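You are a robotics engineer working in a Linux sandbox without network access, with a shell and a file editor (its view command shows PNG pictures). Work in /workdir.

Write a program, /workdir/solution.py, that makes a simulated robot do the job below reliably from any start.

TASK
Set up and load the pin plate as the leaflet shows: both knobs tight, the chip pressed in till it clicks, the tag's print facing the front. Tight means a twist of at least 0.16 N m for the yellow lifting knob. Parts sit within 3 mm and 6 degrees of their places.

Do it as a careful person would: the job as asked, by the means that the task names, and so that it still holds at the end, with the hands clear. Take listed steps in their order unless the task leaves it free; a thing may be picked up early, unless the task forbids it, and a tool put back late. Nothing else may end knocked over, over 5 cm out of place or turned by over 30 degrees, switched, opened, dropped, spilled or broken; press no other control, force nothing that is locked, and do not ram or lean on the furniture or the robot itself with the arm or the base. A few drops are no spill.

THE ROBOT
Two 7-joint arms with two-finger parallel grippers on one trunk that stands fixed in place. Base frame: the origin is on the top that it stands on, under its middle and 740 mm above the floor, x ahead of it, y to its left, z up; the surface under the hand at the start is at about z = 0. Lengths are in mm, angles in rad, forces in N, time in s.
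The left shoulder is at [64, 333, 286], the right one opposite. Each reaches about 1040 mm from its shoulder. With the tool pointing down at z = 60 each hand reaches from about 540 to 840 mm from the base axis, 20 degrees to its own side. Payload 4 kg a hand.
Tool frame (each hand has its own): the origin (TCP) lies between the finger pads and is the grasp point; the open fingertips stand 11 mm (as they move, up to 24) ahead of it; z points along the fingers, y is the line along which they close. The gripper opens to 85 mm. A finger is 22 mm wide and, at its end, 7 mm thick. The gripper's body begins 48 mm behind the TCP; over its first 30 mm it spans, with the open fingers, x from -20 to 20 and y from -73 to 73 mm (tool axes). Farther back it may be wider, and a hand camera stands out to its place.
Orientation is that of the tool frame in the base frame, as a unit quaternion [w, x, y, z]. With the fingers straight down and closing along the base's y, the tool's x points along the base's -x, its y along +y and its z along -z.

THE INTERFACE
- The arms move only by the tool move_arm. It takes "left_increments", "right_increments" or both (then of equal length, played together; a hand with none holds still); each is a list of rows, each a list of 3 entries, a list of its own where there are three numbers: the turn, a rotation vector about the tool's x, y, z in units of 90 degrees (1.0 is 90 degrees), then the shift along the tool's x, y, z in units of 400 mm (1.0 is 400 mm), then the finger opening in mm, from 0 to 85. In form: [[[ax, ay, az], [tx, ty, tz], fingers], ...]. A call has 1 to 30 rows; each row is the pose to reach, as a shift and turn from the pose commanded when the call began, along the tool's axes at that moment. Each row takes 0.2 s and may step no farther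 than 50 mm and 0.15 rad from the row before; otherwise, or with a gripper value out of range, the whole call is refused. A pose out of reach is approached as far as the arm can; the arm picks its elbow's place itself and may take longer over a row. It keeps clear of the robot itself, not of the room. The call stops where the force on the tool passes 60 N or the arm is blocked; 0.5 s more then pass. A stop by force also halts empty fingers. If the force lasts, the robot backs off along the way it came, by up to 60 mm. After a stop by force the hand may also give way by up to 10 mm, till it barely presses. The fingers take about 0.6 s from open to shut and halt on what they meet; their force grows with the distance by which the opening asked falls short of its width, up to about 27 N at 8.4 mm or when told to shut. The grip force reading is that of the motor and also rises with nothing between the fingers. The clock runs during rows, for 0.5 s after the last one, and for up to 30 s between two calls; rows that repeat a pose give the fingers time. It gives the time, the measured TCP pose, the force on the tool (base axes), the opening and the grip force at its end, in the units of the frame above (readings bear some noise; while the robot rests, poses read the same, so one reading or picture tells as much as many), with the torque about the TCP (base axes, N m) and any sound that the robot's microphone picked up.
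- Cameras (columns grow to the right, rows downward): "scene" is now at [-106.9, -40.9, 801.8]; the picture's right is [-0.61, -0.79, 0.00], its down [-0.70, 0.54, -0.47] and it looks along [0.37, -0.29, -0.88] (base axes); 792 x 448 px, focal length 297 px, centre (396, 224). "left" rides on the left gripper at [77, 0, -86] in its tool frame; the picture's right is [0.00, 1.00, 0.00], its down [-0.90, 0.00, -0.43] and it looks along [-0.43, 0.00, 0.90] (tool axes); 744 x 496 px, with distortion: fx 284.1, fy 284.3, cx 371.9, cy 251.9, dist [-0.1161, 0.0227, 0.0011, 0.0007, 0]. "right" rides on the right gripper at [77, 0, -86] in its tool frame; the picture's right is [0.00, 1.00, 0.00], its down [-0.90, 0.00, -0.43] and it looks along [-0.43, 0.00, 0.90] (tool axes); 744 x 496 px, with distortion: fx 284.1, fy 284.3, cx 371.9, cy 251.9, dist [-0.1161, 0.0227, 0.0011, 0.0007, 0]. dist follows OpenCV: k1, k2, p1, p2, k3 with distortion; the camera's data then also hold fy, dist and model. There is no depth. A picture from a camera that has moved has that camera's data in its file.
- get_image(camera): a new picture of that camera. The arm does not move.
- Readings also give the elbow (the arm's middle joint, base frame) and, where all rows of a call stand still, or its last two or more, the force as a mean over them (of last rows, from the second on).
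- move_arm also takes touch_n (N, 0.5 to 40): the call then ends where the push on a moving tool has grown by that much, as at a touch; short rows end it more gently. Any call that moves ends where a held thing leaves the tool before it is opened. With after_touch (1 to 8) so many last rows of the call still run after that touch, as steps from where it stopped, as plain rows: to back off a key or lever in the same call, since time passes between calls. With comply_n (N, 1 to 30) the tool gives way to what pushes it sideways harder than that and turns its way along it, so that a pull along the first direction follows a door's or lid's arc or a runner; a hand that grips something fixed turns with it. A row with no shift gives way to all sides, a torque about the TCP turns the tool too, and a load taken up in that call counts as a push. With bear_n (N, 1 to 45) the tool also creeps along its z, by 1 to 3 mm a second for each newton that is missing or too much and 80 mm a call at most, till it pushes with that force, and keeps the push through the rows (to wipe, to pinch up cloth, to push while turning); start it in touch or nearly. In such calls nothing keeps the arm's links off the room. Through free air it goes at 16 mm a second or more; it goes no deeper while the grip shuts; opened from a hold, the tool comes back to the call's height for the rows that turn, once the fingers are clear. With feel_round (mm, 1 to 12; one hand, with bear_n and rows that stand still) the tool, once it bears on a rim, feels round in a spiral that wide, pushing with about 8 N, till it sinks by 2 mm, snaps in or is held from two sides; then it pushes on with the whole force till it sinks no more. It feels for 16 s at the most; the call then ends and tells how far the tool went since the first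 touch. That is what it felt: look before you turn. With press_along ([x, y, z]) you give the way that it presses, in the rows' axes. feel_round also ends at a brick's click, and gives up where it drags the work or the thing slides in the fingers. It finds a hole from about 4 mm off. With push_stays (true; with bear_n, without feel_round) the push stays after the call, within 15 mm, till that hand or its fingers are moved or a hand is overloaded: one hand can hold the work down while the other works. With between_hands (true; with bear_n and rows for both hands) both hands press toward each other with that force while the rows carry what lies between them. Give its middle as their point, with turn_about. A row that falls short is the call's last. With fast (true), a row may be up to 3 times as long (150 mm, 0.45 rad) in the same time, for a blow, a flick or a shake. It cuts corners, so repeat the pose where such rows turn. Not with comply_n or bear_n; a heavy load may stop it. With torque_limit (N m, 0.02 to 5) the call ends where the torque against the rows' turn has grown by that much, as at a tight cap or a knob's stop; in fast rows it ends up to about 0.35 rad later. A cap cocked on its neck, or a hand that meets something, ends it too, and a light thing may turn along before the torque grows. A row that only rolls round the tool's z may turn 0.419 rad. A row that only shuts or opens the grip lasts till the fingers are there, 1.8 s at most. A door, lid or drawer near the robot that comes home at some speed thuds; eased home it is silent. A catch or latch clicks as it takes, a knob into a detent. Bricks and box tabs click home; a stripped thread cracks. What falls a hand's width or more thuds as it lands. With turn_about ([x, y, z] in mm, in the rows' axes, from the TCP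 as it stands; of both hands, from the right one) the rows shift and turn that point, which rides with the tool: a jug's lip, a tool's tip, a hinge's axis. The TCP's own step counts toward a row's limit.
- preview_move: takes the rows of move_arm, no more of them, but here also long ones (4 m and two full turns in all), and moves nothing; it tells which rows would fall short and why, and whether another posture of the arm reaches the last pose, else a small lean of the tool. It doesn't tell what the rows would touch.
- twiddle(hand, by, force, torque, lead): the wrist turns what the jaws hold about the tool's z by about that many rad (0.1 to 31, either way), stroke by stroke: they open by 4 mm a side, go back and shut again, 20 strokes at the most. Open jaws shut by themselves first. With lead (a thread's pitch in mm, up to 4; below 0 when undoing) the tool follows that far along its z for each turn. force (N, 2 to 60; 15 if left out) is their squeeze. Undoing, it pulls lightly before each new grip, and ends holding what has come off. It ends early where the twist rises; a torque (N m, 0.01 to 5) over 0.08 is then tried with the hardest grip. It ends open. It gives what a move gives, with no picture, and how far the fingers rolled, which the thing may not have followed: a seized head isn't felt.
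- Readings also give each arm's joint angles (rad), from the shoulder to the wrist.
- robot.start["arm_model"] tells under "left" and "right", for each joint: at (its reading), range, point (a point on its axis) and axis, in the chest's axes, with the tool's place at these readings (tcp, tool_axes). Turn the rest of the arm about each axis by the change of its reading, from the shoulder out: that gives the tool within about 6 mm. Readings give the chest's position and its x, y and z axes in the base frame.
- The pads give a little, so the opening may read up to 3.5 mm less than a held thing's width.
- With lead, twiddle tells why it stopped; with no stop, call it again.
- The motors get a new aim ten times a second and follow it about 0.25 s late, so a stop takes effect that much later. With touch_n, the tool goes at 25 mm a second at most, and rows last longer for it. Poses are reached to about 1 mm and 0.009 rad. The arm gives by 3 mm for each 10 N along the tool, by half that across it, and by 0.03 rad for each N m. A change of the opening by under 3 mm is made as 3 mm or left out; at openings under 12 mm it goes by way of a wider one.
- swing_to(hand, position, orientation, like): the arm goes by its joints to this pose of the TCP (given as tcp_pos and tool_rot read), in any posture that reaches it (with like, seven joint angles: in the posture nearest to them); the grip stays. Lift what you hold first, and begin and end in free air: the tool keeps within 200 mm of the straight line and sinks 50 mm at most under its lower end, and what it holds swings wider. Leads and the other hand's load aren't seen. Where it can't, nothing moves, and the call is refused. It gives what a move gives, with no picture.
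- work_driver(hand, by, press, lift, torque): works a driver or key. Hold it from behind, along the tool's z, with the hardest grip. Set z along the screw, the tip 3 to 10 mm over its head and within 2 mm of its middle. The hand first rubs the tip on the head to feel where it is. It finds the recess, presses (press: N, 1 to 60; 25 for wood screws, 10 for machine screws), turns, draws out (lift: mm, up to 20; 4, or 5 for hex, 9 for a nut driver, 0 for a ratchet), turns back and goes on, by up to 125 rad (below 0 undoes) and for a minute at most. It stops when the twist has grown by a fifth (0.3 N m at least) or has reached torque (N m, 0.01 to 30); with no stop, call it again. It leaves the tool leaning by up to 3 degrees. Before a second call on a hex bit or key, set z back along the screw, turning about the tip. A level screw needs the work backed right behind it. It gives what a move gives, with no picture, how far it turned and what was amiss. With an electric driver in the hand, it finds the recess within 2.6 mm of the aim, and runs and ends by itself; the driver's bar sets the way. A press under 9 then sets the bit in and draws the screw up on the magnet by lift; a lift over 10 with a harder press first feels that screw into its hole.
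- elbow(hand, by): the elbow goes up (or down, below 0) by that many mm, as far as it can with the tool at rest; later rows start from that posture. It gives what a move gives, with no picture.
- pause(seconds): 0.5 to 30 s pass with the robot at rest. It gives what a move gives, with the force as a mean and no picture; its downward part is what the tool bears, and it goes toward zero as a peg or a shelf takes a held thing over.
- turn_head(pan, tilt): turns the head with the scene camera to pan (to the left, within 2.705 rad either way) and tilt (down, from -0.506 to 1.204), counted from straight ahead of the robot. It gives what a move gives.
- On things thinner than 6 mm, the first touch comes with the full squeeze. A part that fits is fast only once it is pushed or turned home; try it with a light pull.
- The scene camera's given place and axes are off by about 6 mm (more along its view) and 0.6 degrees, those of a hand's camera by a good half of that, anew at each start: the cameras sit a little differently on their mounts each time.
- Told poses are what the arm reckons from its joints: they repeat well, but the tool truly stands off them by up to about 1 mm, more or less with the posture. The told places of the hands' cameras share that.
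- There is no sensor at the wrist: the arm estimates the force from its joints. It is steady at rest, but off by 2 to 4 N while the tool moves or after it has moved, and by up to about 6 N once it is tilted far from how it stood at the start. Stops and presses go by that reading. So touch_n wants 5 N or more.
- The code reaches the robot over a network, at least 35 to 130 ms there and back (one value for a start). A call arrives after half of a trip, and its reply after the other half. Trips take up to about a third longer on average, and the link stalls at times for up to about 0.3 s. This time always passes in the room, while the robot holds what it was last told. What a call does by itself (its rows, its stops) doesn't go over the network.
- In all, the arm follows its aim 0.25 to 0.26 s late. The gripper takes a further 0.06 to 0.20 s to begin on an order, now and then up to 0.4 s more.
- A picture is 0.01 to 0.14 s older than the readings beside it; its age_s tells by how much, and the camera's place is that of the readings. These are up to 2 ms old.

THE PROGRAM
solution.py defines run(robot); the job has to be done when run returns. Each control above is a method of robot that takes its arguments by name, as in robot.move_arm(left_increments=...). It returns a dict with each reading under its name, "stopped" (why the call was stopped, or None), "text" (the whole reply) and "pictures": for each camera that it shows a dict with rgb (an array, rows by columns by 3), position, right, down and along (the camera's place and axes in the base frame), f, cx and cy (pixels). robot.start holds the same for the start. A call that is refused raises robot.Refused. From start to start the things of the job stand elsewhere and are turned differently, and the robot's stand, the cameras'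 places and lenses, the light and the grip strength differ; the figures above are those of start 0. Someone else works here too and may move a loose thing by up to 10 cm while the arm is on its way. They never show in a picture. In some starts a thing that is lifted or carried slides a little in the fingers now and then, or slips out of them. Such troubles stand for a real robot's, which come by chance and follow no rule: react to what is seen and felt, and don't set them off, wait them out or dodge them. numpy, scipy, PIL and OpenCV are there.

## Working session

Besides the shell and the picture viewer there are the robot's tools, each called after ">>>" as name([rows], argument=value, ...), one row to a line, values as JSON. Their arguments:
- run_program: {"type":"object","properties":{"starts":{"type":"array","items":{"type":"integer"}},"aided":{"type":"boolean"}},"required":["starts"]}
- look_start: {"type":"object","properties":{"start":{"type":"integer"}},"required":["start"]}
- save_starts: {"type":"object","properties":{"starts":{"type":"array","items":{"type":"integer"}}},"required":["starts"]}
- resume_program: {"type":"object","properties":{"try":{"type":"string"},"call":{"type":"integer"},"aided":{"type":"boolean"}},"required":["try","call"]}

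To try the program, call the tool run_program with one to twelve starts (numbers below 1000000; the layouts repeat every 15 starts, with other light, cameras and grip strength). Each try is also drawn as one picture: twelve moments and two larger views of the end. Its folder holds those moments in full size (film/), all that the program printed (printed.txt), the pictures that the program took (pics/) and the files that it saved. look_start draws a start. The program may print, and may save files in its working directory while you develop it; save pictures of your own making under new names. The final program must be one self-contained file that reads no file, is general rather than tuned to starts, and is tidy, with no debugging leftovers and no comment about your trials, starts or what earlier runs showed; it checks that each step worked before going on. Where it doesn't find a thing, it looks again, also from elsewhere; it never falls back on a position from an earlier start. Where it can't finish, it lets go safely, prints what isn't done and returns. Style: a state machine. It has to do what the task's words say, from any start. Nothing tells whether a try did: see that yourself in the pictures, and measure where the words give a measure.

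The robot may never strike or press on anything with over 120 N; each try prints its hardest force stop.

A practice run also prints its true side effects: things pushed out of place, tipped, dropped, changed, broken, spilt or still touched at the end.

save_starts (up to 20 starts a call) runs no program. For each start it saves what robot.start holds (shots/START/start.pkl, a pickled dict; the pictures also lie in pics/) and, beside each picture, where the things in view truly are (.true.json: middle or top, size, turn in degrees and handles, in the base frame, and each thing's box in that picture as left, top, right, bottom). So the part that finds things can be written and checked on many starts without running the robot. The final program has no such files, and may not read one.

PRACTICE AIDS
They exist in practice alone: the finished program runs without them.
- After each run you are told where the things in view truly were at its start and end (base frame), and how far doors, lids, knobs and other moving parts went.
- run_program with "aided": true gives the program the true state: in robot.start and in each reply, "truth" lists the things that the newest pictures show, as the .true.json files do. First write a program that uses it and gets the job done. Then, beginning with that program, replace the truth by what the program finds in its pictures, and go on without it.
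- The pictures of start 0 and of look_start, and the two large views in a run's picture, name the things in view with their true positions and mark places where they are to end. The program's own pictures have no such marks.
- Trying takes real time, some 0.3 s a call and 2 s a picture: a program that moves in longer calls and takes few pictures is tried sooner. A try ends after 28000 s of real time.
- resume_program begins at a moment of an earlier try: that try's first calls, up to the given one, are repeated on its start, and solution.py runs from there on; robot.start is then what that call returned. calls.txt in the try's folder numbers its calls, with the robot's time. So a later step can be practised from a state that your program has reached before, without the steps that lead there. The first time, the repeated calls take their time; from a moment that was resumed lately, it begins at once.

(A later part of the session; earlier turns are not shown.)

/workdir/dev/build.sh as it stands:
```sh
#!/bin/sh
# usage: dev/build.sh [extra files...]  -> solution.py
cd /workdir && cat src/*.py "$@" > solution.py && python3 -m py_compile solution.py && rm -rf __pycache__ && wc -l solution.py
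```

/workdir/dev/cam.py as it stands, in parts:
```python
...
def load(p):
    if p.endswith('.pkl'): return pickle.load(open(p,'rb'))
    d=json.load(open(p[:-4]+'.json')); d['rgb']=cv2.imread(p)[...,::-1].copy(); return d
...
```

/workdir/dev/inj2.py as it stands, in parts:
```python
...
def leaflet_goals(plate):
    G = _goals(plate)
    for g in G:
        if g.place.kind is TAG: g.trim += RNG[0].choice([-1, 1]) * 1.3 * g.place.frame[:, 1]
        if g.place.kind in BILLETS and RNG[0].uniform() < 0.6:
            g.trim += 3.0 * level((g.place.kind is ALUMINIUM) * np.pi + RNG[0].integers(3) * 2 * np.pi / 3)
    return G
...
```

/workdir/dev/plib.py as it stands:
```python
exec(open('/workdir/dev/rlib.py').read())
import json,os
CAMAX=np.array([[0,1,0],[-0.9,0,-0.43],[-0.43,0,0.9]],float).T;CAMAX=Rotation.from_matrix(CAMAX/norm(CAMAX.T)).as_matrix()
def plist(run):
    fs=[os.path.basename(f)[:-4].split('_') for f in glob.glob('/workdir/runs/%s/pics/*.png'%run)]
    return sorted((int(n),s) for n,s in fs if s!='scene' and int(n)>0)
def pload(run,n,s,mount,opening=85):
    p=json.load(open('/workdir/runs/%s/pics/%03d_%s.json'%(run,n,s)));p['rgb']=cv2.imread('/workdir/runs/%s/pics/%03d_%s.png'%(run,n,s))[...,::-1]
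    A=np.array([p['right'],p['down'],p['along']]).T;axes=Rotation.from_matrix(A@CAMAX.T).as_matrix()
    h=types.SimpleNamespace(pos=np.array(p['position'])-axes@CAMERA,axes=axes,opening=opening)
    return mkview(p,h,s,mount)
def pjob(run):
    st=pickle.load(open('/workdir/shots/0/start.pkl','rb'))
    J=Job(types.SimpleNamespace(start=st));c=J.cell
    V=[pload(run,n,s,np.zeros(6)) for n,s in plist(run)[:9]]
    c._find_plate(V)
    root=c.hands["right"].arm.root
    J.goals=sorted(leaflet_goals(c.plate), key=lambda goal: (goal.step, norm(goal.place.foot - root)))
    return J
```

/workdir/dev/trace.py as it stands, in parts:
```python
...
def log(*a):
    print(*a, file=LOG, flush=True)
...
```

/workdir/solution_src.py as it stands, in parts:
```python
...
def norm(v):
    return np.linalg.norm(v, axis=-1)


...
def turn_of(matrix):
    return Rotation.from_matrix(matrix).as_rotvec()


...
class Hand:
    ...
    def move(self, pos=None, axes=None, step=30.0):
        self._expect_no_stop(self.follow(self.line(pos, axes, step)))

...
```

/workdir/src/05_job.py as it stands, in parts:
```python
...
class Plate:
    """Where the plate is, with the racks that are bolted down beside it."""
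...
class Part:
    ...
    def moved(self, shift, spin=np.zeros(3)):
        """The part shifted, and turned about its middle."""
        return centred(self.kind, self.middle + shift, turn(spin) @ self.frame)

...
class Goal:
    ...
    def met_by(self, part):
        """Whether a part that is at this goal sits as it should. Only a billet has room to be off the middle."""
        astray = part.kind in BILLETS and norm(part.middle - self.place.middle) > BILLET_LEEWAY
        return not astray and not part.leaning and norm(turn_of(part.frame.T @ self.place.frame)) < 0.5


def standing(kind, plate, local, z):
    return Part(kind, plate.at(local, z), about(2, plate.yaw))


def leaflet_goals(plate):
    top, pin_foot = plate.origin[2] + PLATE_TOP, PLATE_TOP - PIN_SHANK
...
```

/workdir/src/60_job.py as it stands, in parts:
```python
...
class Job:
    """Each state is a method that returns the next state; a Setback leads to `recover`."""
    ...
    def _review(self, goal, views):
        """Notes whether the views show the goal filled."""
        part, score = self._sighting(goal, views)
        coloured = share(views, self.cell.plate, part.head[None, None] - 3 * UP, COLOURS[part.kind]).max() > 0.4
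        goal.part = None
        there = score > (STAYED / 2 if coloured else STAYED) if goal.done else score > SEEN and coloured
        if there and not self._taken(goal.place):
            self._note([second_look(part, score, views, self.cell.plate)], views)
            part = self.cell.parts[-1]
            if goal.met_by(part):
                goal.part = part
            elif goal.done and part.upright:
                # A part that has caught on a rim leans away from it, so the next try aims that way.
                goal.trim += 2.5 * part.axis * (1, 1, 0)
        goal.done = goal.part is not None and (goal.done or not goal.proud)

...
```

>>> run_program(starts=[100,85,91,84,80,78], aided=true)

```text
start 100: the program ran to its end; ended at 1461 s after 781 calls; force stops 0; side effects: none; picture: runs/037_start100/film.png
truly, at the start (base frame, mm): nest pin middle [286.0, -668.0, 25.0], turned 90.0 degrees; nest pin middle [286.0, -632.0, 25.0], turned 90.0 degrees; nest pin middle [250.0, -668.0, 25.0], turned 90.0 degrees; nest pin middle [286.0, -148.0, 25.0], turned 90.0 degrees; nest pin middle [286.0, -112.0, 25.0], turned 90.0 degrees; nest pin middle [250.0, -148.0, 25.0], turned 90.0 degrees; nest pin middle [250.0, -632.0, 25.0], turned 90.0 degrees; nest pin middle [214.0, -668.0, 25.0], turned 90.0 degrees; nest pin middle [214.0, -632.0, 25.0], turned 90.0 degrees; nest pin middle [250.0, -112.0, 25.0], turned 90.0 degrees; nest pin middle [214.0, -148.0, 25.0], turned 90.0 degrees; nest pin middle [214.0, -112.0, 25.0], turned 90.0 degrees; brass billet middle [240.0, -770.0, 30.0], turned 57.0 degrees; aluminium billet middle [152.0, 74.0, 30.0], turned 45.0 degrees; aluminium billet middle [65.0, -418.0, 30.0], turned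 -79.0 degrees; brass billet middle [328.0, -21.0, 30.0], turned -21.0 degrees
truly, at the end (base frame, mm): nest pin middle [166.0, -319.0, 29.0], turned 60.0 degrees; nest pin middle [131.0, -338.0, 29.0], turned 65.0 degrees; nest pin middle [140.0, -417.0, 29.0], turned 60.0 degrees; nest pin middle [275.0, -338.0, 29.0], turned 105.0 degrees; nest pin middle [223.0, -442.0, 29.0], turned 78.0 degrees; nest pin middle [231.0, -313.0, 29.0], turned 92.0 degrees; nest pin middle [165.0, -358.0, 29.0], turned 18.0 degrees; nest pin middle [182.0, -442.0, 29.0], turned 60.0 degrees; nest pin middle [139.0, -467.0, 29.0], turned 59.0 degrees; nest pin middle [232.0, -363.0, 29.0], turned 135.0 degrees; nest pin middle [257.0, -462.0, 29.0], turned 19.0 degrees; brass billet middle [245.0, -442.0, 50.0], turned 86.0 degrees; aluminium billet middle [246.0, -339.0, 50.0], turned 99.0 degrees; aluminium billet middle [154.0, -442.0, 50.0], turned -49.0 degrees; brass billet middle [153.0, -339.0, 50.0], turned -5.0 degrees; green order tag middle [132.0, -512.0, 31.0], turned 90.0 degrees
A knob is tight: it holds against 0.42 N m.
A knob is tight: it holds against 0.43 N m.
The pin plate is set up and loaded.

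start 85: the program ran to its end; ended at 1300 s after 752 calls; force stops 0; side effects: none; picture: runs/037_start85/film.png
truly, at the start (base frame, mm): nest pin middle [286.0, -668.0, 25.0], turned 90.0 degrees; nest pin middle [286.0, -632.0, 25.0], turned 90.0 degrees; nest pin middle [250.0, -668.0, 25.0], turned 90.0 degrees; nest pin middle [286.0, -148.0, 25.0], turned 90.0 degrees; nest pin middle [286.0, -112.0, 25.0], turned 90.0 degrees; nest pin middle [250.0, -148.0, 25.0], turned 90.0 degrees; nest pin middle [250.0, -632.0, 25.0], turned 90.0 degrees; nest pin middle [214.0, -668.0, 25.0], turned 90.0 degrees; nest pin middle [214.0, -632.0, 25.0], turned 90.0 degrees; nest pin middle [250.0, -112.0, 25.0], turned 90.0 degrees; nest pin middle [214.0, -148.0, 25.0], turned 90.0 degrees; nest pin middle [214.0, -112.0, 25.0], turned 90.0 degrees; brass billet middle [240.0, -770.0, 30.0], turned 57.0 degrees; aluminium billet middle [152.0, 74.0, 30.0], turned 45.0 degrees; aluminium billet middle [65.0, -418.0, 30.0], turned -79.0 degrees; brass billet middle [328.0, -21.0, 30.0], turned -21.0 degrees
truly, at the end (base frame, mm): nest pin middle [165.0, -318.0, 29.0], turned 59.0 degrees; nest pin middle [131.0, -338.0, 29.0], turned 60.0 degrees; nest pin middle [139.0, -417.0, 29.0], turned 60.0 degrees; nest pin middle [275.0, -338.0, 29.0], turned 105.0 degrees; nest pin middle [223.0, -442.0, 29.0], turned 75.0 degrees; nest pin middle [232.0, -313.0, 29.0], turned 87.0 degrees; nest pin middle [165.0, -358.0, 29.0], turned 15.0 degrees; nest pin middle [183.0, -442.0, 29.0], turned 64.0 degrees; nest pin middle [139.0, -467.0, 29.0], turned 60.0 degrees; nest pin middle [232.0, -363.0, 29.0], turned 134.0 degrees; nest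 pin middle [257.0, -422.0, 29.0], turned 83.0 degrees; nest pin middle [258.0, -462.0, 29.0], turned 15.0 degrees; brass billet middle [247.0, -442.0, 50.0], turned 85.0 degrees; aluminium billet middle [247.0, -338.0, 50.0], turned 105.0 degrees; aluminium billet middle [155.0, -443.0, 50.0], turned -49.0 degrees; brass billet middle [155.0, -338.0, 50.0], turned -4.0 degrees
A knob is tight: it holds against 0.35 N m.
A knob is tight: it holds against 0.37 N m.
fetch: the brass billet is not where it was
The pin plate is set up and loaded.

start 91: the program ran to its end; ended at 1392 s after 757 calls; force stops 0; side effects: none; picture: runs/037_start91/film.png
truly, at the start (base frame, mm): nest pin middle [286.0, -718.0, 25.0], turned 90.0 degrees; nest pin middle [286.0, -682.0, 25.0], turned 90.0 degrees; nest pin middle [250.0, -718.0, 25.0], turned 90.0 degrees; nest pin middle [286.0, -198.0, 25.0], turned 90.0 degrees; nest pin middle [286.0, -162.0, 25.0], turned 90.0 degrees; nest pin middle [250.0, -198.0, 25.0], turned 90.0 degrees; nest pin middle [250.0, -682.0, 25.0], turned 90.0 degrees; nest pin middle [214.0, -718.0, 25.0], turned 90.0 degrees; nest pin middle [214.0, -682.0, 25.0], turned 90.0 degrees; nest pin middle [250.0, -162.0, 25.0], turned 90.0 degrees; nest pin middle [214.0, -198.0, 25.0], turned 90.0 degrees; nest pin middle [214.0, -162.0, 25.0], turned 90.0 degrees; brass billet middle [196.0, -832.0, 30.0], turned 118.0 degrees; aluminium billet middle [357.0, -253.0, 30.0], turned -47.0 degrees; aluminium billet middle [1.0, -846.0, 30.0], turned -70.0 degrees; brass billet middle [44.0, -413.0, 30.0], turned 44.0 degrees
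truly, at the end (base frame, mm): nest pin middle [165.0, -369.0, 29.0], turned 75.0 degrees; nest pin middle [131.0, -388.0, 29.0], turned 30.0 degrees; nest pin middle [139.0, -467.0, 29.0], turned 30.0 degrees; nest pin middle [257.0, -512.0, 29.0], turned -15.0 degrees; nest pin middle [275.0, -388.0, 29.0], turned 151.0 degrees; nest pin middle [165.0, -408.0, 29.0], turned 15.0 degrees; nest pin middle [232.0, -413.0, 29.0], turned 134.0 degrees; nest pin middle [183.0, -492.0, 29.0], turned 90.0 degrees; nest pin middle [223.0, -492.0, 29.0], turned 45.0 degrees; nest pin middle [232.0, -363.0, 29.0], turned 107.0 degrees; nest pin middle [139.0, -517.0, 29.0], turned 30.0 degrees; brass billet middle [154.0, -389.0, 50.0], turned 84.0 degrees; aluminium billet middle [154.0, -492.0, 50.0], turned -138.0 degrees; aluminium billet middle [246.0, -389.0, 50.0], turned -70.0 degrees; brass billet middle [245.0, -492.0, 50.0], turned 149.0 degrees; green order tag middle [132.0, -562.0, 31.0], turned 90.0 degrees
A knob is tight: it holds against 0.57 N m.
A knob is tight: it holds against 0.54 N m.
The pin plate is set up and loaded.

start 84: the program ran to its end; ended at 1545 s after 831 calls; force stops 0; side effects: none; picture: runs/037_start84/film.png
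truly, at the start (base frame, mm): nest pin middle [286.0, -768.0, 25.0], turned 90.0 degrees; nest pin middle [272.0, -686.0, 6.0], turned 5.0 degrees; nest pin middle [286.0, -248.0, 25.0], turned 90.0 degrees; nest pin middle [286.0, -212.0, 25.0], turned 90.0 degrees; nest pin middle [250.0, -248.0, 25.0], turned 90.0 degrees; nest pin middle [250.0, -212.0, 25.0], turned 90.0 degrees; nest pin middle [214.0, -248.0, 25.0], turned 90.0 degrees; nest pin middle [214.0, -212.0, 25.0], turned 90.0 degrees; brass billet middle [126.0, -668.0, 30.0], turned -34.0 degrees; aluminium billet middle [179.0, -92.0, 30.0], turned -88.0 degrees; aluminium billet middle [51.0, -595.0, 30.0], turned -115.0 degrees; brass billet middle [85.0, -518.0, 30.0], turned -42.0 degrees; green order tag middle [170.0, -750.0, 27.0], turned 90.0 degrees; yellow lifting knob middle [67.0, -751.0, 15.0], turned 96.0 degrees; yellow lifting knob middle [94.0, -215.0, 15.0], turned 68.0 degrees; blue data chip middle [171.0, -230.0, 26.0], turned 88.0 degrees
truly, at the end (base frame, mm): nest pin middle [165.0, -458.0, 29.0], turned 44.0 degrees; nest pin middle [131.0, -438.0, 29.0], turned 115.0 degrees; nest pin middle [182.0, -542.0, 29.0], turned 90.0 degrees; nest pin middle [165.0, -418.0, 29.0], turned 116.0 degrees; nest pin middle [231.0, -413.0, 29.0], turned 92.0 degrees; nest pin middle [139.0, -567.0, 29.0], turned -2.0 degrees; nest pin middle [232.0, -463.0, 29.0], turned 135.0 degrees; nest pin middle [275.0, -438.0, 29.0], turned 90.0 degrees; nest pin middle [223.0, -542.0, 29.0], turned 31.0 degrees; nest pin middle [257.0, -562.0, 29.0], turned 30.0 degrees; brass billet middle [153.0, -437.0, 50.0], turned -4.0 degrees; aluminium billet middle [154.0, -543.0, 50.0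], turned -132.0 degrees; aluminium billet middle [245.0, -438.0, 50.0], turned -128.0 degrees; brass billet middle [245.0, -542.0, 50.0], turned -53.0 degrees; green order tag middle [132.0, -612.0, 31.0], turned 90.0 degrees; yellow lifting knob middle [200.0, -620.0, 35.0], turned 24.0 degrees
seat: the right arm fell short: stopped in row 7 (right hand): the held thing left the tool; the commanded pose is now the measured one
fetch: the pin is not where it was
A knob is tight: it holds against 0.52 N m.
A knob is tight: it holds against 0.36 N m.
The pin plate is set up and loaded.

start 80: the program ran to its end; ended at 1491 s after 834 calls; force stops 0; side effects: none; picture: runs/037_start80/film.png
truly, at the start (base frame, mm): nest pin middle [294.0, -715.0, 6.0], turned 1.0 degrees; nest pin middle [286.0, -632.0, 25.0], turned 90.0 degrees; nest pin middle [250.0, -668.0, 25.0], turned 90.0 degrees; nest pin middle [286.0, -148.0, 25.0], turned 90.0 degrees; nest pin middle [286.0, -112.0, 25.0], turned 90.0 degrees; nest pin middle [250.0, -148.0, 25.0], turned 90.0 degrees; nest pin middle [250.0, -632.0, 25.0], turned 90.0 degrees; nest pin middle [214.0, -668.0, 25.0], turned 90.0 degrees; nest pin middle [214.0, -632.0, 25.0], turned 90.0 degrees; nest pin middle [250.0, -112.0, 25.0], turned 90.0 degrees; nest pin middle [214.0, -148.0, 25.0], turned 90.0 degrees; nest pin middle [214.0, -112.0, 25.0], turned 90.0 degrees; brass billet middle [157.0, -776.0, 30.0], turned 41.0 degrees; aluminium billet middle [340.0, -293.0, 30.0], turned -179.0 degrees; aluminium billet middle [8.0, -784.0, 30.0], turned 142.0 degrees; brass billet middle [142.0, 13.0, 30.0], turned 45.0 degrees
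truly, at the end (base frame, mm): nest pin middle [131.0, -338.0, 29.0], turned -78.0 degrees; nest pin middle [166.0, -318.0, 29.0], turned 94.0 degrees; nest pin middle [139.0, -417.0, 29.0], turned 64.0 degrees; nest pin middle [275.0, -338.0, 29.0], turned 122.0 degrees; nest pin middle [223.0, -442.0, 29.0], turned 105.0 degrees; nest pin middle [257.0, -462.0, 29.0], turned 15.0 degrees; nest pin middle [165.0, -358.0, 29.0], turned 17.0 degrees; nest pin middle [182.0, -442.0, 29.0], turned 60.0 degrees; nest pin middle [140.0, -467.0, 29.0], turned 60.0 degrees; nest pin middle [257.0, -422.0, 29.0], turned 96.0 degrees; nest pin middle [232.0, -313.0, 29.0], turned 91.0 degrees; nest pin middle [231.0, -363.0, 29.0], turned 135.0 degrees; brass billet middle [153.0, -337.0, 50.0], turned 26.0 degrees; aluminium billet middle [152.0, -442.0, 50.0], turned 136.0 degrees; aluminium billet middle [247.0, -338.0, 50.0], turned 142.0 degrees; brass billet middle [246.0, -442.0, 50.0], turned -103.0 degrees
A knob is tight: it holds against 0.58 N m.
A knob is tight: it holds against 0.37 N m.
fetch: the brass billet is not where it was
The pin plate is set up and loaded.

start 78: the program ran to its end; ended at 1428 s after 807 calls; force stops 0; side effects: none; picture: runs/037_start78/film.png
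truly, at the start (base frame, mm): nest pin middle [286.0, -668.0, 25.0], turned 90.0 degrees; nest pin middle [286.0, -632.0, 25.0], turned 90.0 degrees; nest pin middle [250.0, -668.0, 25.0], turned 90.0 degrees; nest pin middle [286.0, -148.0, 25.0], turned 90.0 degrees; nest pin middle [286.0, -112.0, 25.0], turned 90.0 degrees; nest pin middle [250.0, -148.0, 25.0], turned 90.0 degrees; nest pin middle [250.0, -632.0, 25.0], turned 90.0 degrees; nest pin middle [214.0, -668.0, 25.0], turned 90.0 degrees; nest pin middle [214.0, -632.0, 25.0], turned 90.0 degrees; nest pin middle [250.0, -112.0, 25.0], turned 90.0 degrees; nest pin middle [214.0, -148.0, 25.0], turned 90.0 degrees; nest pin middle [214.0, -112.0, 25.0], turned 90.0 degrees; brass billet middle [4.0, -665.0, 30.0], turned -39.0 degrees; aluminium billet middle [251.0, 5.0, 30.0], turned 170.0 degrees; aluminium billet middle [142.0, -773.0, 30.0], turned 99.0 degrees; brass billet middle [76.0, -226.0, 30.0], turned -35.0 degrees
truly, at the end (base frame, mm): nest pin middle [165.0, -318.0, 29.0], turned 60.0 degrees; nest pin middle [131.0, -338.0, 29.0], turned 59.0 degrees; nest pin middle [139.0, -417.0, 29.0], turned 60.0 degrees; nest pin middle [275.0, -338.0, 29.0], turned 105.0 degrees; nest pin middle [223.0, -442.0, 29.0], turned 91.0 degrees; nest pin middle [232.0, -313.0, 29.0], turned 88.0 degrees; nest pin middle [166.0, -358.0, 29.0], turned 15.0 degrees; nest pin middle [182.0, -442.0, 29.0], turned 63.0 degrees; nest pin middle [140.0, -467.0, 29.0], turned 60.0 degrees; nest pin middle [232.0, -363.0, 29.0], turned 136.0 degrees; nest pin middle [258.0, -462.0, 29.0], turned 45.0 degrees; nest pin middle [257.0, -422.0, 29.0], turned 121.0 degrees; brass billet middle [245.0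, -444.0, 50.0], turned 6.0 degrees; aluminium billet middle [246.0, -338.0, 50.0], turned -159.0 degrees; aluminium billet middle [154.0, -441.0, 50.0], turned -171.0 degrees; brass billet middle [156.0, -338.0, 50.0], turned -50.0 degrees
A knob is tight: it holds against 0.44 N m.
fetch: the knob is not where it was
A knob is tight: it holds against 0.34 N m.
The pin plate is set up and loaded.
```

```bash
cd /workdir; for d in runs/037_*; do echo == $d; awk '/^FETCH/{on=($2=="tag"||$3=="billet");t=($2=="tag")} on&&/^FETCH/{print} on&&/^SEAT/{s=1} /^RELEASE|^RECOVER/{s=0} t&&s&&/touch_n|bear_n|bias/{print substr($0,1,100)} on&&/trim/{print} /^SURVEY/{print} /sighting (tag|.* billet).*\] $/{if (/tag/) print}' $d/log.txt | cut -c1-150; done
```

```text
== runs/037_start100
SURVEY
SURVEY
FETCH tag [ 169.1 -651.3   26.7]->[ 131.3 -513.3   30.7] right c1.6 open15 pick(l-22 h-90) place(l-22 h-90) foot[14. -0. 40.]
  bias [-0.86  0.68 -0.01] at [ 131.27 -513.28   30.69]
    448 t843 move_ r 22 {'touch_n': 8.0} pos [ 130.5 -513.4   61.6] F [0.1 1.1 3.6] T [-0.25 -0.08  
    454 t855 move_ r 2 {'bear_n': 12, 'feel_round': 4} pos [ 131.5 -515.2   48.3] F [0.1 1.8 4. ] T 
  trim [0.  1.3 0. ]
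SURVEY
  sighting tag [ 131.27 -513.28   30.69] score 0.58 [-0.31 -0.21  0.  ] 
FETCH brass billet [327.6 -23.6  29.7]->[ 153.5 -339.3   49.7] left c2.9 open44 pick(l-22 h15) place(l-22 h30) foot[20. -0. 55.]
  trim [-1.5 -2.6  0. ]
FETCH aluminium billet [  65.2 -419.    29.7]->[ 153.3 -443.3   49.7] right c3.2 open56 pick(l-45 h-90) place(l-45 h-60) foot[35. -0. 45.]
  trim [1.5 2.6 0. ]
FETCH aluminium billet [152.   71.5  29.7]->[ 245.5 -339.4   49.7] left c2.8 open56 pick(l22 h180) place(l22 h-120) foot[-22.  -0.  53.]
  trim [0. 0. 0.]
FETCH brass billet [ 239.2 -771.4   29.7]->[ 245.3 -443.4   49.7] right c2.3 open44 pick(l-11 h-90) place(l-11 h-60) foot[10. -0. 57.]
  trim [-1.5  2.6  0. ]
SURVEY
  sighting tag [ 131.27 -513.28   30.69] score 0.54 [-0.22 -0.21  0.  ] 
FETCH brass billet [ 152.2 -341.8   49.7]->[ 153.5 -339.3   49.7] left c3.3 open44 pick(l-22 h15) place(l-22 h15) foot[20. -0. 65.]
  trim [0. 0. 0.]
FETCH brass billet [ 243.7 -441.3   49.7]->[ 245.3 -443.4   49.7] right c2.5 open44 pick(l-11 h-60) place(l-11 h-60) foot[10. -0. 62.]
  trim [0. 0. 0.]
SURVEY
  sighting tag [ 131.27 -513.28   30.69] score 0.53 [-0.21 -0.24  0.  ] 
== runs/037_start78
SURVEY
SURVEY
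FETCH tag [ 169.6 -648.6   26.9]->[ 131.7 -510.6   30.9] right c1.7 open15 pick(l-22 h-90) place(l-22 h-90) foot[14. -0. 40.]
  bias [ 0.03  0.53 -0.1 ] at [ 131.65 -510.57   30.89]
    431 t755 move_ r 22 {'touch_n': 8.0} pos [ 131.  -510.9   62.4] F [-0.8 -1.1 -0.7] T [ 0.08 -0.0
    437 t766 move_ r 2 {'bear_n': 12, 'feel_round': 4} pos [ 131.4 -513.2   48.9] F [-1.2 -0.7 -0.6]
  trim [0.  1.3 0. ]
SURVEY
  sighting tag [ 131.65 -510.57   30.89] score 0.61 [-0.53 -0.74  0.  ] 
SURVEY
  sighting tag [ 131.65 -510.57   30.89] score 0.56 [-0.3  -0.08  0.  ] 
FETCH brass billet [  76.4 -224.6   29.9]->[ 153.7 -336.6   49.9] left c3.2 open44 pick(l-22 h45) place(l-22 h30) foot[20. -0. 55.]
  trim [3. 0. 0.]
FETCH aluminium billet [ 142.5 -770.4   29.9]->[ 153.7 -440.6   49.9] right c2.9 open56 pick(l-22 h-150) place(l-22 h-60) foot[22. -0. 53.]
  trim [-3.  0.  0.]
FETCH aluminium billet [251.2   5.8  29.9]->[ 245.7 -336.6   49.9] left c2.6 open56 pick(l11 h-150) place(l11 h-120) foot[-13.  -0.  55.]
  trim [-3.  0.  0.]
FETCH brass billet [   3.7 -663.7   29.9]->[ 245.7 -440.6   49.9] right c2.4 open44 pick(l-11 h-105) place(l-11 h-60) foot[10. -0. 57.]
  trim [-1.5 -2.6  0. ]
SURVEY
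  sighting tag [ 131.65 -510.57   30.89] score 0.55 [-0.29 -0.11  0.  ] 
FETCH aluminium billet [ 151.4 -440.2   49.9]->[ 153.7 -440.6   49.9] right c3.1 open56 pick(l-45 h-60) place(l-45 h-60) foot[35. -0. 45.]
  trim [0. 0. 0.]
FETCH aluminium billet [ 242.9 -336.5   49.9]->[ 245.7 -336.6   49.9] left c2.6 open56 pick(l22 h-120) place(l22 h-120) foot[-22.  -0.  53.]
  trim [0. 0. 0.]
SURVEY
  sighting tag [ 131.65 -510.57   30.89] score 0.56 [-0.22 -0.19  0.  ] 
== runs/037_start80
SURVEY
SURVEY
FETCH tag [ 170.5 -648.9   26.7]->[ 132.5 -510.9   30.7] right c1.6 open15 pick(l-22 h-90) place(l-22 h-90) foot[14. -0. 40.]
  bias [0.06 0.38 0.02] at [ 132.46 -510.94   30.7 ]
    450 t797 move_ r 22 {'touch_n': 8.0} pos [ 132.3 -511.7   61.9] F [-0.6  1.4  0.7] T [-0.1   0.1
    456 t822 move_ r 2 {'bear_n': 12, 'feel_round': 4} pos [ 131.7 -512.5   48.7] F [-0.3 -1.7  6.5]
  trim [0.  1.3 0. ]
SURVEY
  sighting tag [ 132.46 -510.94   30.7 ] score 0.56 [-0.25  0.16  0.  ] 
FETCH brass billet [142.6  13.   29.7]->[ 154.5 -336.9   49.7] left c2.9 open44 pick(l-22 h-15) place(l-22 h30) foot[20. -0. 55.]
SURVEY
  sighting tag [ 132.46 -510.94   30.7 ] score 0.56 [-0.24  0.13  0.  ] 
FETCH brass billet [ 157.8 -774.7   29.7]->[ 154.5 -336.9   49.7] right c3.8 open44 pick(l56 h-165) place(l56 h180) foot[-40.  -0.  39.]
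  trim [0. 0. 0.]
FETCH aluminium billet [ 340.4 -292.    29.7]->[ 154.5 -440.9   49.7] right c2.3 open56 pick(l34 h-135) place(l34 h180) foot[-28.  -0.  50.]
  trim [-3.  0.  0.]
FETCH aluminium billet [   9.4 -782.2   29.7]->[ 246.5 -336.9   49.7] right c3.1 open56 pick(l34 h180) place(l34 h180) foot[-28.  -0.  50.]
  trim [-3.  0.  0.]
FETCH brass billet [82.3 73.  29.7]->[ 246.5 -440.9   49.7] right c3.4 open44 pick(l11 h-90) place(l11 h120) foot[-10.  -0.  57.]
  trim [3. 0. 0.]
SURVEY
  sighting tag [ 132.46 -510.94   30.7 ] score 0.55 [-0.26  0.13  0.  ] 
FETCH aluminium billet [ 244.  -336.8   49.7]->[ 246.5 -336.9   49.7] left c1.7 open56 pick(l11 h-60) place(l11 h-60) foot[-13.  -0.  60.]
  trim [0. 0. 0.]
FETCH brass billet [ 249.2 -440.3   49.7]->[ 246.5 -440.9   49.7] left c2.4 open44 pick(l22 h-75) place(l22 h-75) foot[-20.  -0.  60.]
  trim [0. 0. 0.]
SURVEY
  sighting tag [ 132.46 -510.94   30.7 ] score 0.53 [-0.22  0.07  0.  ] 
== runs/037_start84
SURVEY
SURVEY
SURVEY
SURVEY
FETCH tag [ 169.4 -749.4   26.9]->[ 131.5 -611.4   30.9] right c0.9 open15 pick(l0 h-90) place(l0 h-90) foot[ 0. -0. 40.]
  bias [-0.1   0.06  0.06] at [ 131.51 -611.42   30.86]
    510 t988 move_ r 22 {'touch_n': 8.0} pos [ 131.2 -610.1   59.7] F [-1.9  0.7  0. ] T [-0.17 -0.1
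    516 t999 move_ r 2 {'bear_n': 12, 'feel_round': 4} pos [ 131.6 -612.    46.5] F [0.2 1.  1.8] T 
  trim [0.  1.3 0. ]
SURVEY
  sighting tag [ 131.51 -611.42   30.86] score 0.60 [-0.2  -0.06  0.  ] 
FETCH brass billet [ 125.4 -667.2   29.9]->[ 153.6 -437.4   49.9] right c2.8 open44 pick(l-22 h-90) place(l-22 h-60) foot[20. -0. 55.]
  trim [0. 0. 0.]
FETCH aluminium billet [  51.6 -594.3   29.9]->[ 245.6 -437.5   49.9] right c2.3 open56 pick(l-22 h-45) place(l-22 h-60) foot[22. -0. 53.]
  trim [1.5 2.6 0. ]
FETCH aluminium billet [179.1 -91.7  29.9]->[ 153.5 -541.4   49.9] right c3.0 open56 pick(l-22 h-15) place(l-22 h-60) foot[22. -0. 53.]
  trim [ 1.5 -2.6  0. ]
FETCH brass billet [  85.7 -516.6   29.9]->[ 245.5 -541.5   49.9] right c2.4 open44 pick(l-22 h-45) place(l-22 h-60) foot[20. -0. 55.]
  trim [3. 0. 0.]
SURVEY
  sighting tag [ 131.51 -611.42   30.86] score 0.60 [-0.17 -0.15  0.  ] 
FETCH aluminium billet [ 247.  -434.6   49.9]->[ 245.6 -437.5   49.9] right c2.4 open56 pick(l-22 h-0) place(l-22 h-0) foot[22. -0. 58.]
  trim [0. 0. 0.]
SURVEY
  sighting tag [ 131.51 -611.42   30.86] score 0.61 [-0.1  -0.15  0.  ] 
FETCH brass billet [ 247.6 -540.4   49.9]->[ 245.5 -541.5   49.9] right c1.8 open44 pick(l-11 h-60) place(l-11 h-60) foot[10. -0. 62.]
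  trim [0. 0. 0.]
SURVEY
  sighting tag [ 131.51 -611.42   30.86] score 0.60 [-0.12 -0.15  0.  ] 
== runs/037_start85
SURVEY
SURVEY
FETCH tag [ 170.8 -649.7   26.9]->[ 132.7 -511.8   30.9] right c1.6 open15 pick(l-22 h-90) place(l-22 h-90) foot[14. -0. 40.]
  bias [-0.    0.21 -0.15] at [ 132.73 -511.76   30.9 ]
    422 t725 move_ r 22 {'touch_n': 8.0} pos [ 132.7 -512.8   62. ] F [ 0.3 -0.2  1.2] T [-0.18  0.1
    428 t733 move_ r 2 {'bear_n': 12, 'feel_round': 4} pos [ 132.3 -513.2   49.2] F [-0.7 -0.2 -0.4]
  trim [-0.   1.3  0. ]
SURVEY
  sighting tag [ 132.73 -511.76   30.9 ] score 0.56 [0.01 0.13 0.  ] 
FETCH brass billet [328.4 -22.1  29.9]->[ 154.7 -337.8   49.9] left c2.9 open44 pick(l-22 h15) place(l-22 h30) foot[20. -0. 55.]
  trim [0. 0. 0.]
FETCH aluminium billet [  66.7 -417.6   29.9]->[ 154.7 -441.8   49.9] right c3.2 open56 pick(l-45 h-90) place(l-45 h-60) foot[35. -0. 45.]
  trim [ 1.5 -2.6  0. ]
FETCH aluminium billet [152.5  73.3  29.9]->[ 246.7 -337.7   49.9] left c2.8 open56 pick(l22 h180) place(l22 h-120) foot[-22.  -0.  53.]
  trim [-3.  0.  0.]
FETCH brass billet [ 241.1 -769.5   29.9]->[ 246.7 -441.7   49.9] right c2.3 open44 pick(l-11 h-90) place(l-11 h-60) foot[10. -0. 57.]
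SURVEY
  sighting tag [ 132.73 -511.76   30.9 ] score 0.56 [0.28 0.08 0.  ] 
FETCH aluminium billet [ 244.2 -338.1   49.9]->[ 246.7 -337.7   49.9] left c1.7 open56 pick(l11 h-60) place(l11 h-60) foot[-13.  -0.  60.]
  trim [0. 0. 0.]
FETCH brass billet [ 312.2 -790.8   29.9]->[ 246.7 -441.7   49.9] right c2.4 open44 pick(l-11 h-90) place(l-11 h-60) foot[10. -0. 57.]
  trim [0. 0. 0.]
SURVEY
  sighting tag [ 132.73 -511.76   30.9 ] score 0.55 [0.   0.06 0.  ] 
== runs/037_start91
SURVEY
SURVEY
FETCH tag [ 169.5 -700.7   27.1]->[ 131.6 -562.7   31.1] right c1.2 open15 pick(l-11 h-90) place(l-11 h-90) foot[ 8. -0. 41.]
  bias [-0.26 -0.09 -0.04] at [ 131.61 -562.72   31.07]
    340 t650 move_ r 22 {'touch_n': 8.0} pos [ 131.3 -563.7   61. ] F [-1. -1.  1.] T [ 0.09 -0.22  
    346 t659 move_ r 2 {'bear_n': 12, 'feel_round': 4} pos [ 131.6 -563.    48.2] F [-1.4  0.1  0.6]
  trim [-0.  -1.3  0. ]
SURVEY
  sighting tag [ 131.61 -562.72   31.07] score 0.59 [-0.29 -0.14  0.  ] 
FETCH brass billet [ 195.9 -831.9   30.1]->[ 153.8 -388.7   50.1] right c3.5 open44 pick(l45 h-150) place(l45 h180) foot[-35.  -0.  47.]
  trim [0. 0. 0.]
FETCH aluminium billet [ 356.4 -254.5   30.1]->[ 153.7 -492.7   50.1] right c2.2 open56 pick(l34 h-90) place(l34 h180) foot[-28.  -0.  50.]
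  trim [0. 0. 0.]
FETCH aluminium billet [   1.5 -845.5   30.1]->[ 245.8 -388.8   50.1] right c2.9 open56 pick(l34 h180) place(l34 h180) foot[-28.  -0.  50.]
  trim [1.5 2.6 0. ]
FETCH brass billet [  44.5 -413.8   30.1]->[ 245.7 -492.8   50.1] right c3.7 open44 pick(l56 h75) place(l56 h180) foot[-40.  -0.  39.]
  trim [0. 0. 0.]
SURVEY
  sighting tag [ 131.61 -562.72   31.07] score 0.59 [-0.24 -0.04  0.  ] 
FETCH aluminium billet [ 246.7 -386.8   50.1]->[ 245.8 -388.8   50.1] left c2.0 open56 pick(l22 h-60) place(l22 h-60) foot[-22.  -0.  58.]
  trim [0. 0. 0.]
SURVEY
  sighting tag [ 131.61 -562.72   31.07] score 0.61 [-0.26 -0.16  0.  ] 
```

```bash
cd /workdir; sed -n 742,750p runs/036_start100/calls.txt; OPENBLAS_NUM_THREADS=1 python3 - <<'E'
exec(open('/workdir/dev/plib.py').read())
J=pjob('036_start100');c=J.cell
pickle.dump(((c.plate.origin,c.plate.yaw),c.mounts),open('/workdir/dev/cal100.pkl','wb'))
E
cat > dev/res100.py <<'E'


_release = Job.release
def release(self):
    log('  trim', self.move.goal.trim)
    return _release(self)
Job.release = release
def run(robot):
    st = pickle.load(open('/workdir/shots/0/start.pkl', 'rb'))
    r = robot.pause(seconds=0.5); st.update(r)
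    try: robot.start = st
    except Exception: robot.start.update(st)
    J = Job(robot); c = J.cell
    p, c.mounts = pickle.load(open('/workdir/dev/cal100.pkl', 'rb')); c.plate = Plate(*p)
    root = c.hands["right"].arm.root
    J.goals = sorted(leaflet_goals(c.plate), key=lambda goal: (goal.step, norm(goal.place.foot - root)))
    for g in J.goals:
        if g.step < 3:
            g.part = g.place.moved(np.zeros(3)); g.done = True; c.parts.append(g.part)
    J.run()
E
dev/build.sh dev/trace.py dev/res100.py
```

```text
742 1371.8 s move_arm
743 1379.9 s move_arm
744 1381.1 s move_arm
745 1382.3 s move_arm
746 1383.6 s move_arm
747 1383.7 s get_image
748 1385.4 s move_arm
749 1391.1 s swing_to
750 1391.2 s get_image
2213 solution.py
```

>>> resume_program(try="036_start100", call=747, aided=true)

```text
start 100: the program ran to its end; ended at 1986 s after 289 calls; force stops 0; side effects: none; picture: runs/038_start100/film.png
truly, at the start (base frame, mm): nest pin middle [286.0, -668.0, 25.0], turned 90.0 degrees; nest pin middle [286.0, -632.0, 25.0], turned 90.0 degrees; nest pin middle [250.0, -668.0, 25.0], turned 90.0 degrees; nest pin middle [286.0, -148.0, 25.0], turned 90.0 degrees; nest pin middle [286.0, -112.0, 25.0], turned 90.0 degrees; nest pin middle [250.0, -148.0, 25.0], turned 90.0 degrees; nest pin middle [250.0, -632.0, 25.0], turned 90.0 degrees; nest pin middle [214.0, -668.0, 25.0], turned 90.0 degrees; nest pin middle [214.0, -632.0, 25.0], turned 90.0 degrees; nest pin middle [250.0, -112.0, 25.0], turned 90.0 degrees; nest pin middle [214.0, -148.0, 25.0], turned 90.0 degrees; nest pin middle [214.0, -112.0, 25.0], turned 90.0 degrees; brass billet middle [240.0, -770.0, 30.0], turned 57.0 degrees; aluminium billet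 middle [152.0, 74.0, 30.0], turned 45.0 degrees; aluminium billet middle [65.0, -418.0, 30.0], turned -79.0 degrees; brass billet middle [328.0, -21.0, 30.0], turned -21.0 degrees
truly, at the end (base frame, mm): nest pin middle [166.0, -319.0, 29.0], turned 60.0 degrees; nest pin middle [131.0, -338.0, 29.0], turned 60.0 degrees; nest pin middle [139.0, -417.0, 29.0], turned 62.0 degrees; nest pin middle [275.0, -338.0, 29.0], turned 105.0 degrees; nest pin middle [222.0, -442.0, 29.0], turned 75.0 degrees; nest pin middle [231.0, -313.0, 29.0], turned 90.0 degrees; nest pin middle [165.0, -358.0, 29.0], turned 16.0 degrees; nest pin middle [182.0, -442.0, 29.0], turned 62.0 degrees; nest pin middle [139.0, -467.0, 29.0], turned 60.0 degrees; nest pin middle [231.0, -363.0, 29.0], turned 131.0 degrees; nest pin middle [257.0, -462.0, 29.0], turned 15.0 degrees; brass billet middle [245.0, -442.0, 50.0], turned 86.0 degrees; aluminium billet middle [247.0, -339.0, 50.0], turned 105.0 degrees; aluminium billet middle [153.0, -443.0, 50.0], turned -49.0 degrees; brass billet middle [153.0, -339.0, 50.0], turned -5.0 degrees; green order tag middle [132.0, -512.0, 31.0], turned 90.0 degrees
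The pin plate is set up and loaded.
```

```bash
cd /workdir; for d in runs/038_*; do echo == $d; awk '/^FETCH/{on=($2=="tag"||$3=="billet");t=($2=="tag")} on&&/^FETCH/{print} on&&/^SEAT/{s=1} /^RELEASE|^RECOVER/{s=0} t&&s&&/touch_n|bear_n|bias/{print substr($0,1,100) substr($0,190)} t&&/sighted/{print} on&&/trim/{print} /^SURVEY/{print;t=0} /sighting tag/{print}' $d/log.txt | cut -c1-350; done
```

```text
== runs/038_start100
SURVEY
  sighting tag [ 131.3 -513.3   30.6] score 0.41 [-0.15  1.25  0.  ] 
FETCH tag [ 130.9 -511.2   36.4]->[ 131.3 -513.3   30.6] right c1.8 open15 pick(l-18 h-91) place(l-34 h-90) foot[19. -0. 38.]
  sighted [ 130.32 -509.39   36.38] moved [-0.6   1.82  0.  ] score 0.60 [('green order tag', [132.0, -510.0, 37.0], 16, 89.0)]
  sighted [ 130.54 -509.2    36.38] moved [0.22 0.19 0.  ] score 0.56 [('green order tag', [132.0, -510.0, 37.0], 16, 89.0)]
  bias [-1.12  0.47  0.31] at [ 131.3 -513.3   30.6]
    36 t1461 move_ r 23 {'touch_n': 8.0} pos [ 130.6 -517.2   60.7] F [-1.4  1.9  2.2] T [-0.27 -0.1right hand): the force on the tool changed by as much as was asked; the commanded pose now lies on the row's line, as far along as the tool got 
    42 t1472 move_ r 2 {'bear_n': 12, 'feel_round': 4} pos [ 131.5 -516.1   47.5] F [-1.   0.4  3.5]ed in row 2 (right hand): it sank and bears again, or is held from two sides; the commanded pose is now the measured one the right tool went since the first touch: [0.8, 1.1, -13.0]
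  trim [0.01 0.68 0.  ]
  sighting tag [ 131.3 -513.3   30.6] score 0.55 [0.12 0.12 0.  ] [('green order tag', [132.0, -512.0, 31.0], 0, 90.0)]
SURVEY
  sighting tag [ 131.3 -513.3   30.6] score 0.57 [-0.32 -0.01  0.  ] 
FETCH brass billet [327.7 -23.6  29.6]->[ 153.5 -339.3   49.6] left c2.9 open44 pick(l-22 h15) place(l-22 h30) foot[20. -0. 55.]
  trim [0. 0. 0.]
FETCH aluminium billet [  65.2 -418.9   29.6]->[ 153.4 -443.3   49.6] right c3.2 open56 pick(l-45 h-90) place(l-45 h-60) foot[35. -0. 45.]
  trim [0. 0. 0.]
FETCH aluminium billet [151.9  71.6  29.6]->[ 245.5 -339.4   49.6] left c2.8 open56 pick(l22 h180) place(l22 h-120) foot[-22.  -0.  53.]
  trim [0. 0. 0.]
FETCH brass billet [ 239.1 -771.7   29.6]->[ 245.4 -443.4   49.6] right c2.3 open44 pick(l-11 h-90) place(l-11 h-60) foot[10. -0. 57.]
  trim [0. 0. 0.]
SURVEY
  sighting tag [ 131.3 -513.3   30.6] score 0.53 [-0.3  -0.11  0.  ] 
FETCH aluminium billet [ 150.7 -442.9   49.6]->[ 153.4 -443.3   49.6] right c3.0 open56 pick(l-45 h-60) place(l-45 h-60) foot[35. -0. 45.]
  trim [0. 0. 0.]
SURVEY
  sighting tag [ 131.3 -513.3   30.6] score 0.53 [-0.34 -0.1   0.  ] 
FETCH aluminium billet [ 151.1 -443.1   49.6]->[ 153.4 -443.3   49.6] right c3.0 open56 pick(l-45 h-60) place(l-45 h-60) foot[35. -0. 45.]
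  trim [0. 0. 0.]
SURVEY
  sighting tag [ 131.3 -513.3   30.6] score 0.54 [-0.27 -0.08  0.  ] 
FETCH aluminium billet [ 151.2 -442.7   49.6]->[ 153.4 -443.3   49.6] right c3.0 open56 pick(l-45 h-60) place(l-45 h-60) foot[35. -0. 45.]
  trim [0. 0. 0.]
SURVEY
  sighting tag [ 131.3 -513.3   30.6] score 0.54 [-0.26 -0.07  0.  ] 
```

```bash
cd /workdir; python3 - <<'E'
def rep(p,a,b):
    s=open(p).read();assert s.count(a)==1,(p,a);open(p,'w').write(s.replace(a,b))
rep('src/60_job.py','''                # A part that has caught on a rim leans away from it, so the next try aims that way.
                goal.trim += 2.5 * part.axis * (1, 1, 0)
''','''                goal.allow_for(part)
''')
rep('src/05_job.py','''        return not astray and not part.leaning and norm(turn_of(part.frame.T @ self.place.frame)) < 0.5

''','''        return not astray and not part.leaning and norm(turn_of(part.frame.T @ self.place.frame)) < 0.5

    def allow_for(self, part):
        """Trims the aim after a part has ended up amiss: back toward the middle
        or, if it has caught on a rim, the way that it leans from there."""
        self.trim += (2.5 * part.axis if part.leaning else 0.6 * (self.place.middle - part.middle)) * (1, 1, 0)

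''')
E
grep -n -A32 "FETCH aluminium billet \[ 150.7" runs/038_start100/log.txt | cut -c1-190
```

```text
290:FETCH aluminium billet [ 150.7 -442.9   49.6]->[ 153.4 -443.3   49.6] right c3.0 open56 pick(l-45 h-60) place(l-45 h-60) foot[35. -0. 45.]
291-    168 t1738 swing l   pos [405.8 413.1 334.4] F [-1.  -0.7  1.1] T [ 0.32 -0.26 -0.41] op 85.0 gf 0.0 q [-1.24  0.39 -1.4   1.62  0.39  1.46  2.77]  
292-    169 t1740 move_ r 2  pos [ 119.9 -692.8  334.3] F [-0.4 -0.6  0.2] T [ 0.18 -0.1  -0.12] op 56.6 gf 0.0 q   
293-    170 t1742 swing r   pos [ 153.7 -448.1  167.3] F [-1.   1.   0.3] T [-0.06 -0.27  0.1 ] op 56.6 gf 0.1 q [-1.    0.51 -0.01  2.08 -0.04  1.33 -0.04]  
294-    171 t1742 picture 47 right truth []
295-  sighted [ 149.65 -444.75   49.6 ] moved [-1.09 -1.83  0.  ] score 0.52 [('aluminium billet', [151.0, -442.0, 50.0], 0, -49.0)]
296-    172 t1743 move_ r 2  pos [ 153.  -451.   114.5] F [-1.1  1.8  1.3] T [-0.35 -0.32  0.05] op 56.6 gf 0.0 q   
297-    173 t1743 picture 48 right truth ...
298-  sighted [ 149.95 -444.46   49.6 ] moved [0.31 0.28 0.  ] score 0.43 [('aluminium billet', [151.0, -442.0, 50.0], 0, -49.0)]
299-    174 t1744 move_ r 1  pos [ 153.2 -449.9  114.6] F [-1.4  1.3  0.6] T [-0.23 -0.34 -0.02] op 56.6 gf 0.1 q   
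300-    175 t1747 move_ r 10 {'touch_n': 10} pos [ 153.4 -450.3   75.9] F [0.1 2.4 0.6] T [-0.36 -0.24  0.17] op 56.6 gf 0.0 q [-0.99  0.74  0.    2.12 -0.04  1.06 -0.02]  
301-    176 t1748 move_ r 2  pos [ 153.6 -450.2   76. ] F [1.  3.5 1.9] T [-0.27 -0.4  -0.07] op 43.3 gf 26.7 q   
302-LIFT
303-    177 t1750 move_ r 3  pos [ 153.3 -450.2   92.1] F [-2.5  0.6 -3.4] T [ 0.06 -0.23 -0.32] op 43.3 gf 26.4 q   
304-    178 t1751 move_ r 3  pos [ 153.6 -450.9  167.9] F [-1.4  2.2 -2.1] T [-0.26 -0.29 -0.04] op 43.3 gf 26.5 q   
305-CARRY
306-    179 t1752 swing r   pos [ 157.3 -449.7  167.8] F [-1.   0.8 -3.5] T [ 0.  -0.2  0. ] op 43.3 gf 26.8 q [-0.98  0.51  0.01  2.08 -0.04  1.34 -0.03]  
307-SEAT
308-    180 t1752 picture 49 right truth [('aluminium billet', [154.0, -442.0, 142.0], 1, -49.0)]
309-  bias [-1.57 -0.33  0.01] at [ 153.38 -443.33   49.6 ]
310-    181 t1753 move_ r 1  pos [ 155.1 -449.8  167.4] F [ 0.2  2.9 -3.1] T [-0.24 -0.03  0.21] op 43.3 gf 26.4 q   
311-    182 t1758 move_ r 25 {'touch_n': 8.0} pos [ 155.  -449.1   76.3] F [-0.4  0.2 -1.2] T [-0.14 -0.22 -0.06] op 43.3 gf 26.7 q [-0.98  0.73  0.02  2.12 -0.06  1.06 -0.  ] stopped in row
312-  trim [0. 0. 0.]
313-RELEASE
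314-    183 t1760 move_ r 2  pos [ 155.2 -449.3   75.9] F [-1.3  1.   0. ] T [-0.15 -0.2  -0.04] op 55.8 gf 0.0 q   
315-    184 t1761 move_ r 3  pos [ 155.8 -449.6   96.2] F [-2.1  1.4 -0.9] T [-0.19 -0.27 -0.21] op 55.8 gf 0.1 q   
316-    185 t1762 move_ r 3  pos [ 156.6 -449.2  168. ] F [-1.9  2.  -0.2] T [-0.16 -0.26 -0.14] op 55.8 gf 0.1 q   
317-    186 t1762 picture 50 right truth []
318-  sighting aluminium billet [ 153.38 -443.33   49.6 ] score 0.50 [-1.76 -0.44  0.  ] [('aluminium billet', [152.0, -442.0, 50.0], 0, -49.0)]
319-CHOOSE
320-SURVEY
321-    187 t1764 move_ r 2  pos [ 156.6 -449.1  167.6] F [-1.7  2.4  0.3] T [-0.21 -0.26 -0.09] op 85.0 gf 0.1 q   
322-    188 t1770 swing r   pos [ 147.8 -647.7  307.2] F [-0.3  0.   0.7] T [-0.03 -0.05 -0.21] op 85.0 gf 0.0 q [-1.09  0.07  0.15  1.79  0.08  1.3  -1.76]  
```

```bash
cd /workdir; dev/build.sh; grep -n -i -E "truth|debug|trial|start [0-9]|run [0-9]|pickle|open\(|earlier run|practice" solution.py; python3 -m pyflakes solution.py 2>/dev/null | head; awk 'length>135' solution.py | wc -l; cp solution.py dev/sol_039.py; cp -r src dev/src_bak39
```

```text
2095 solution.py
0
```

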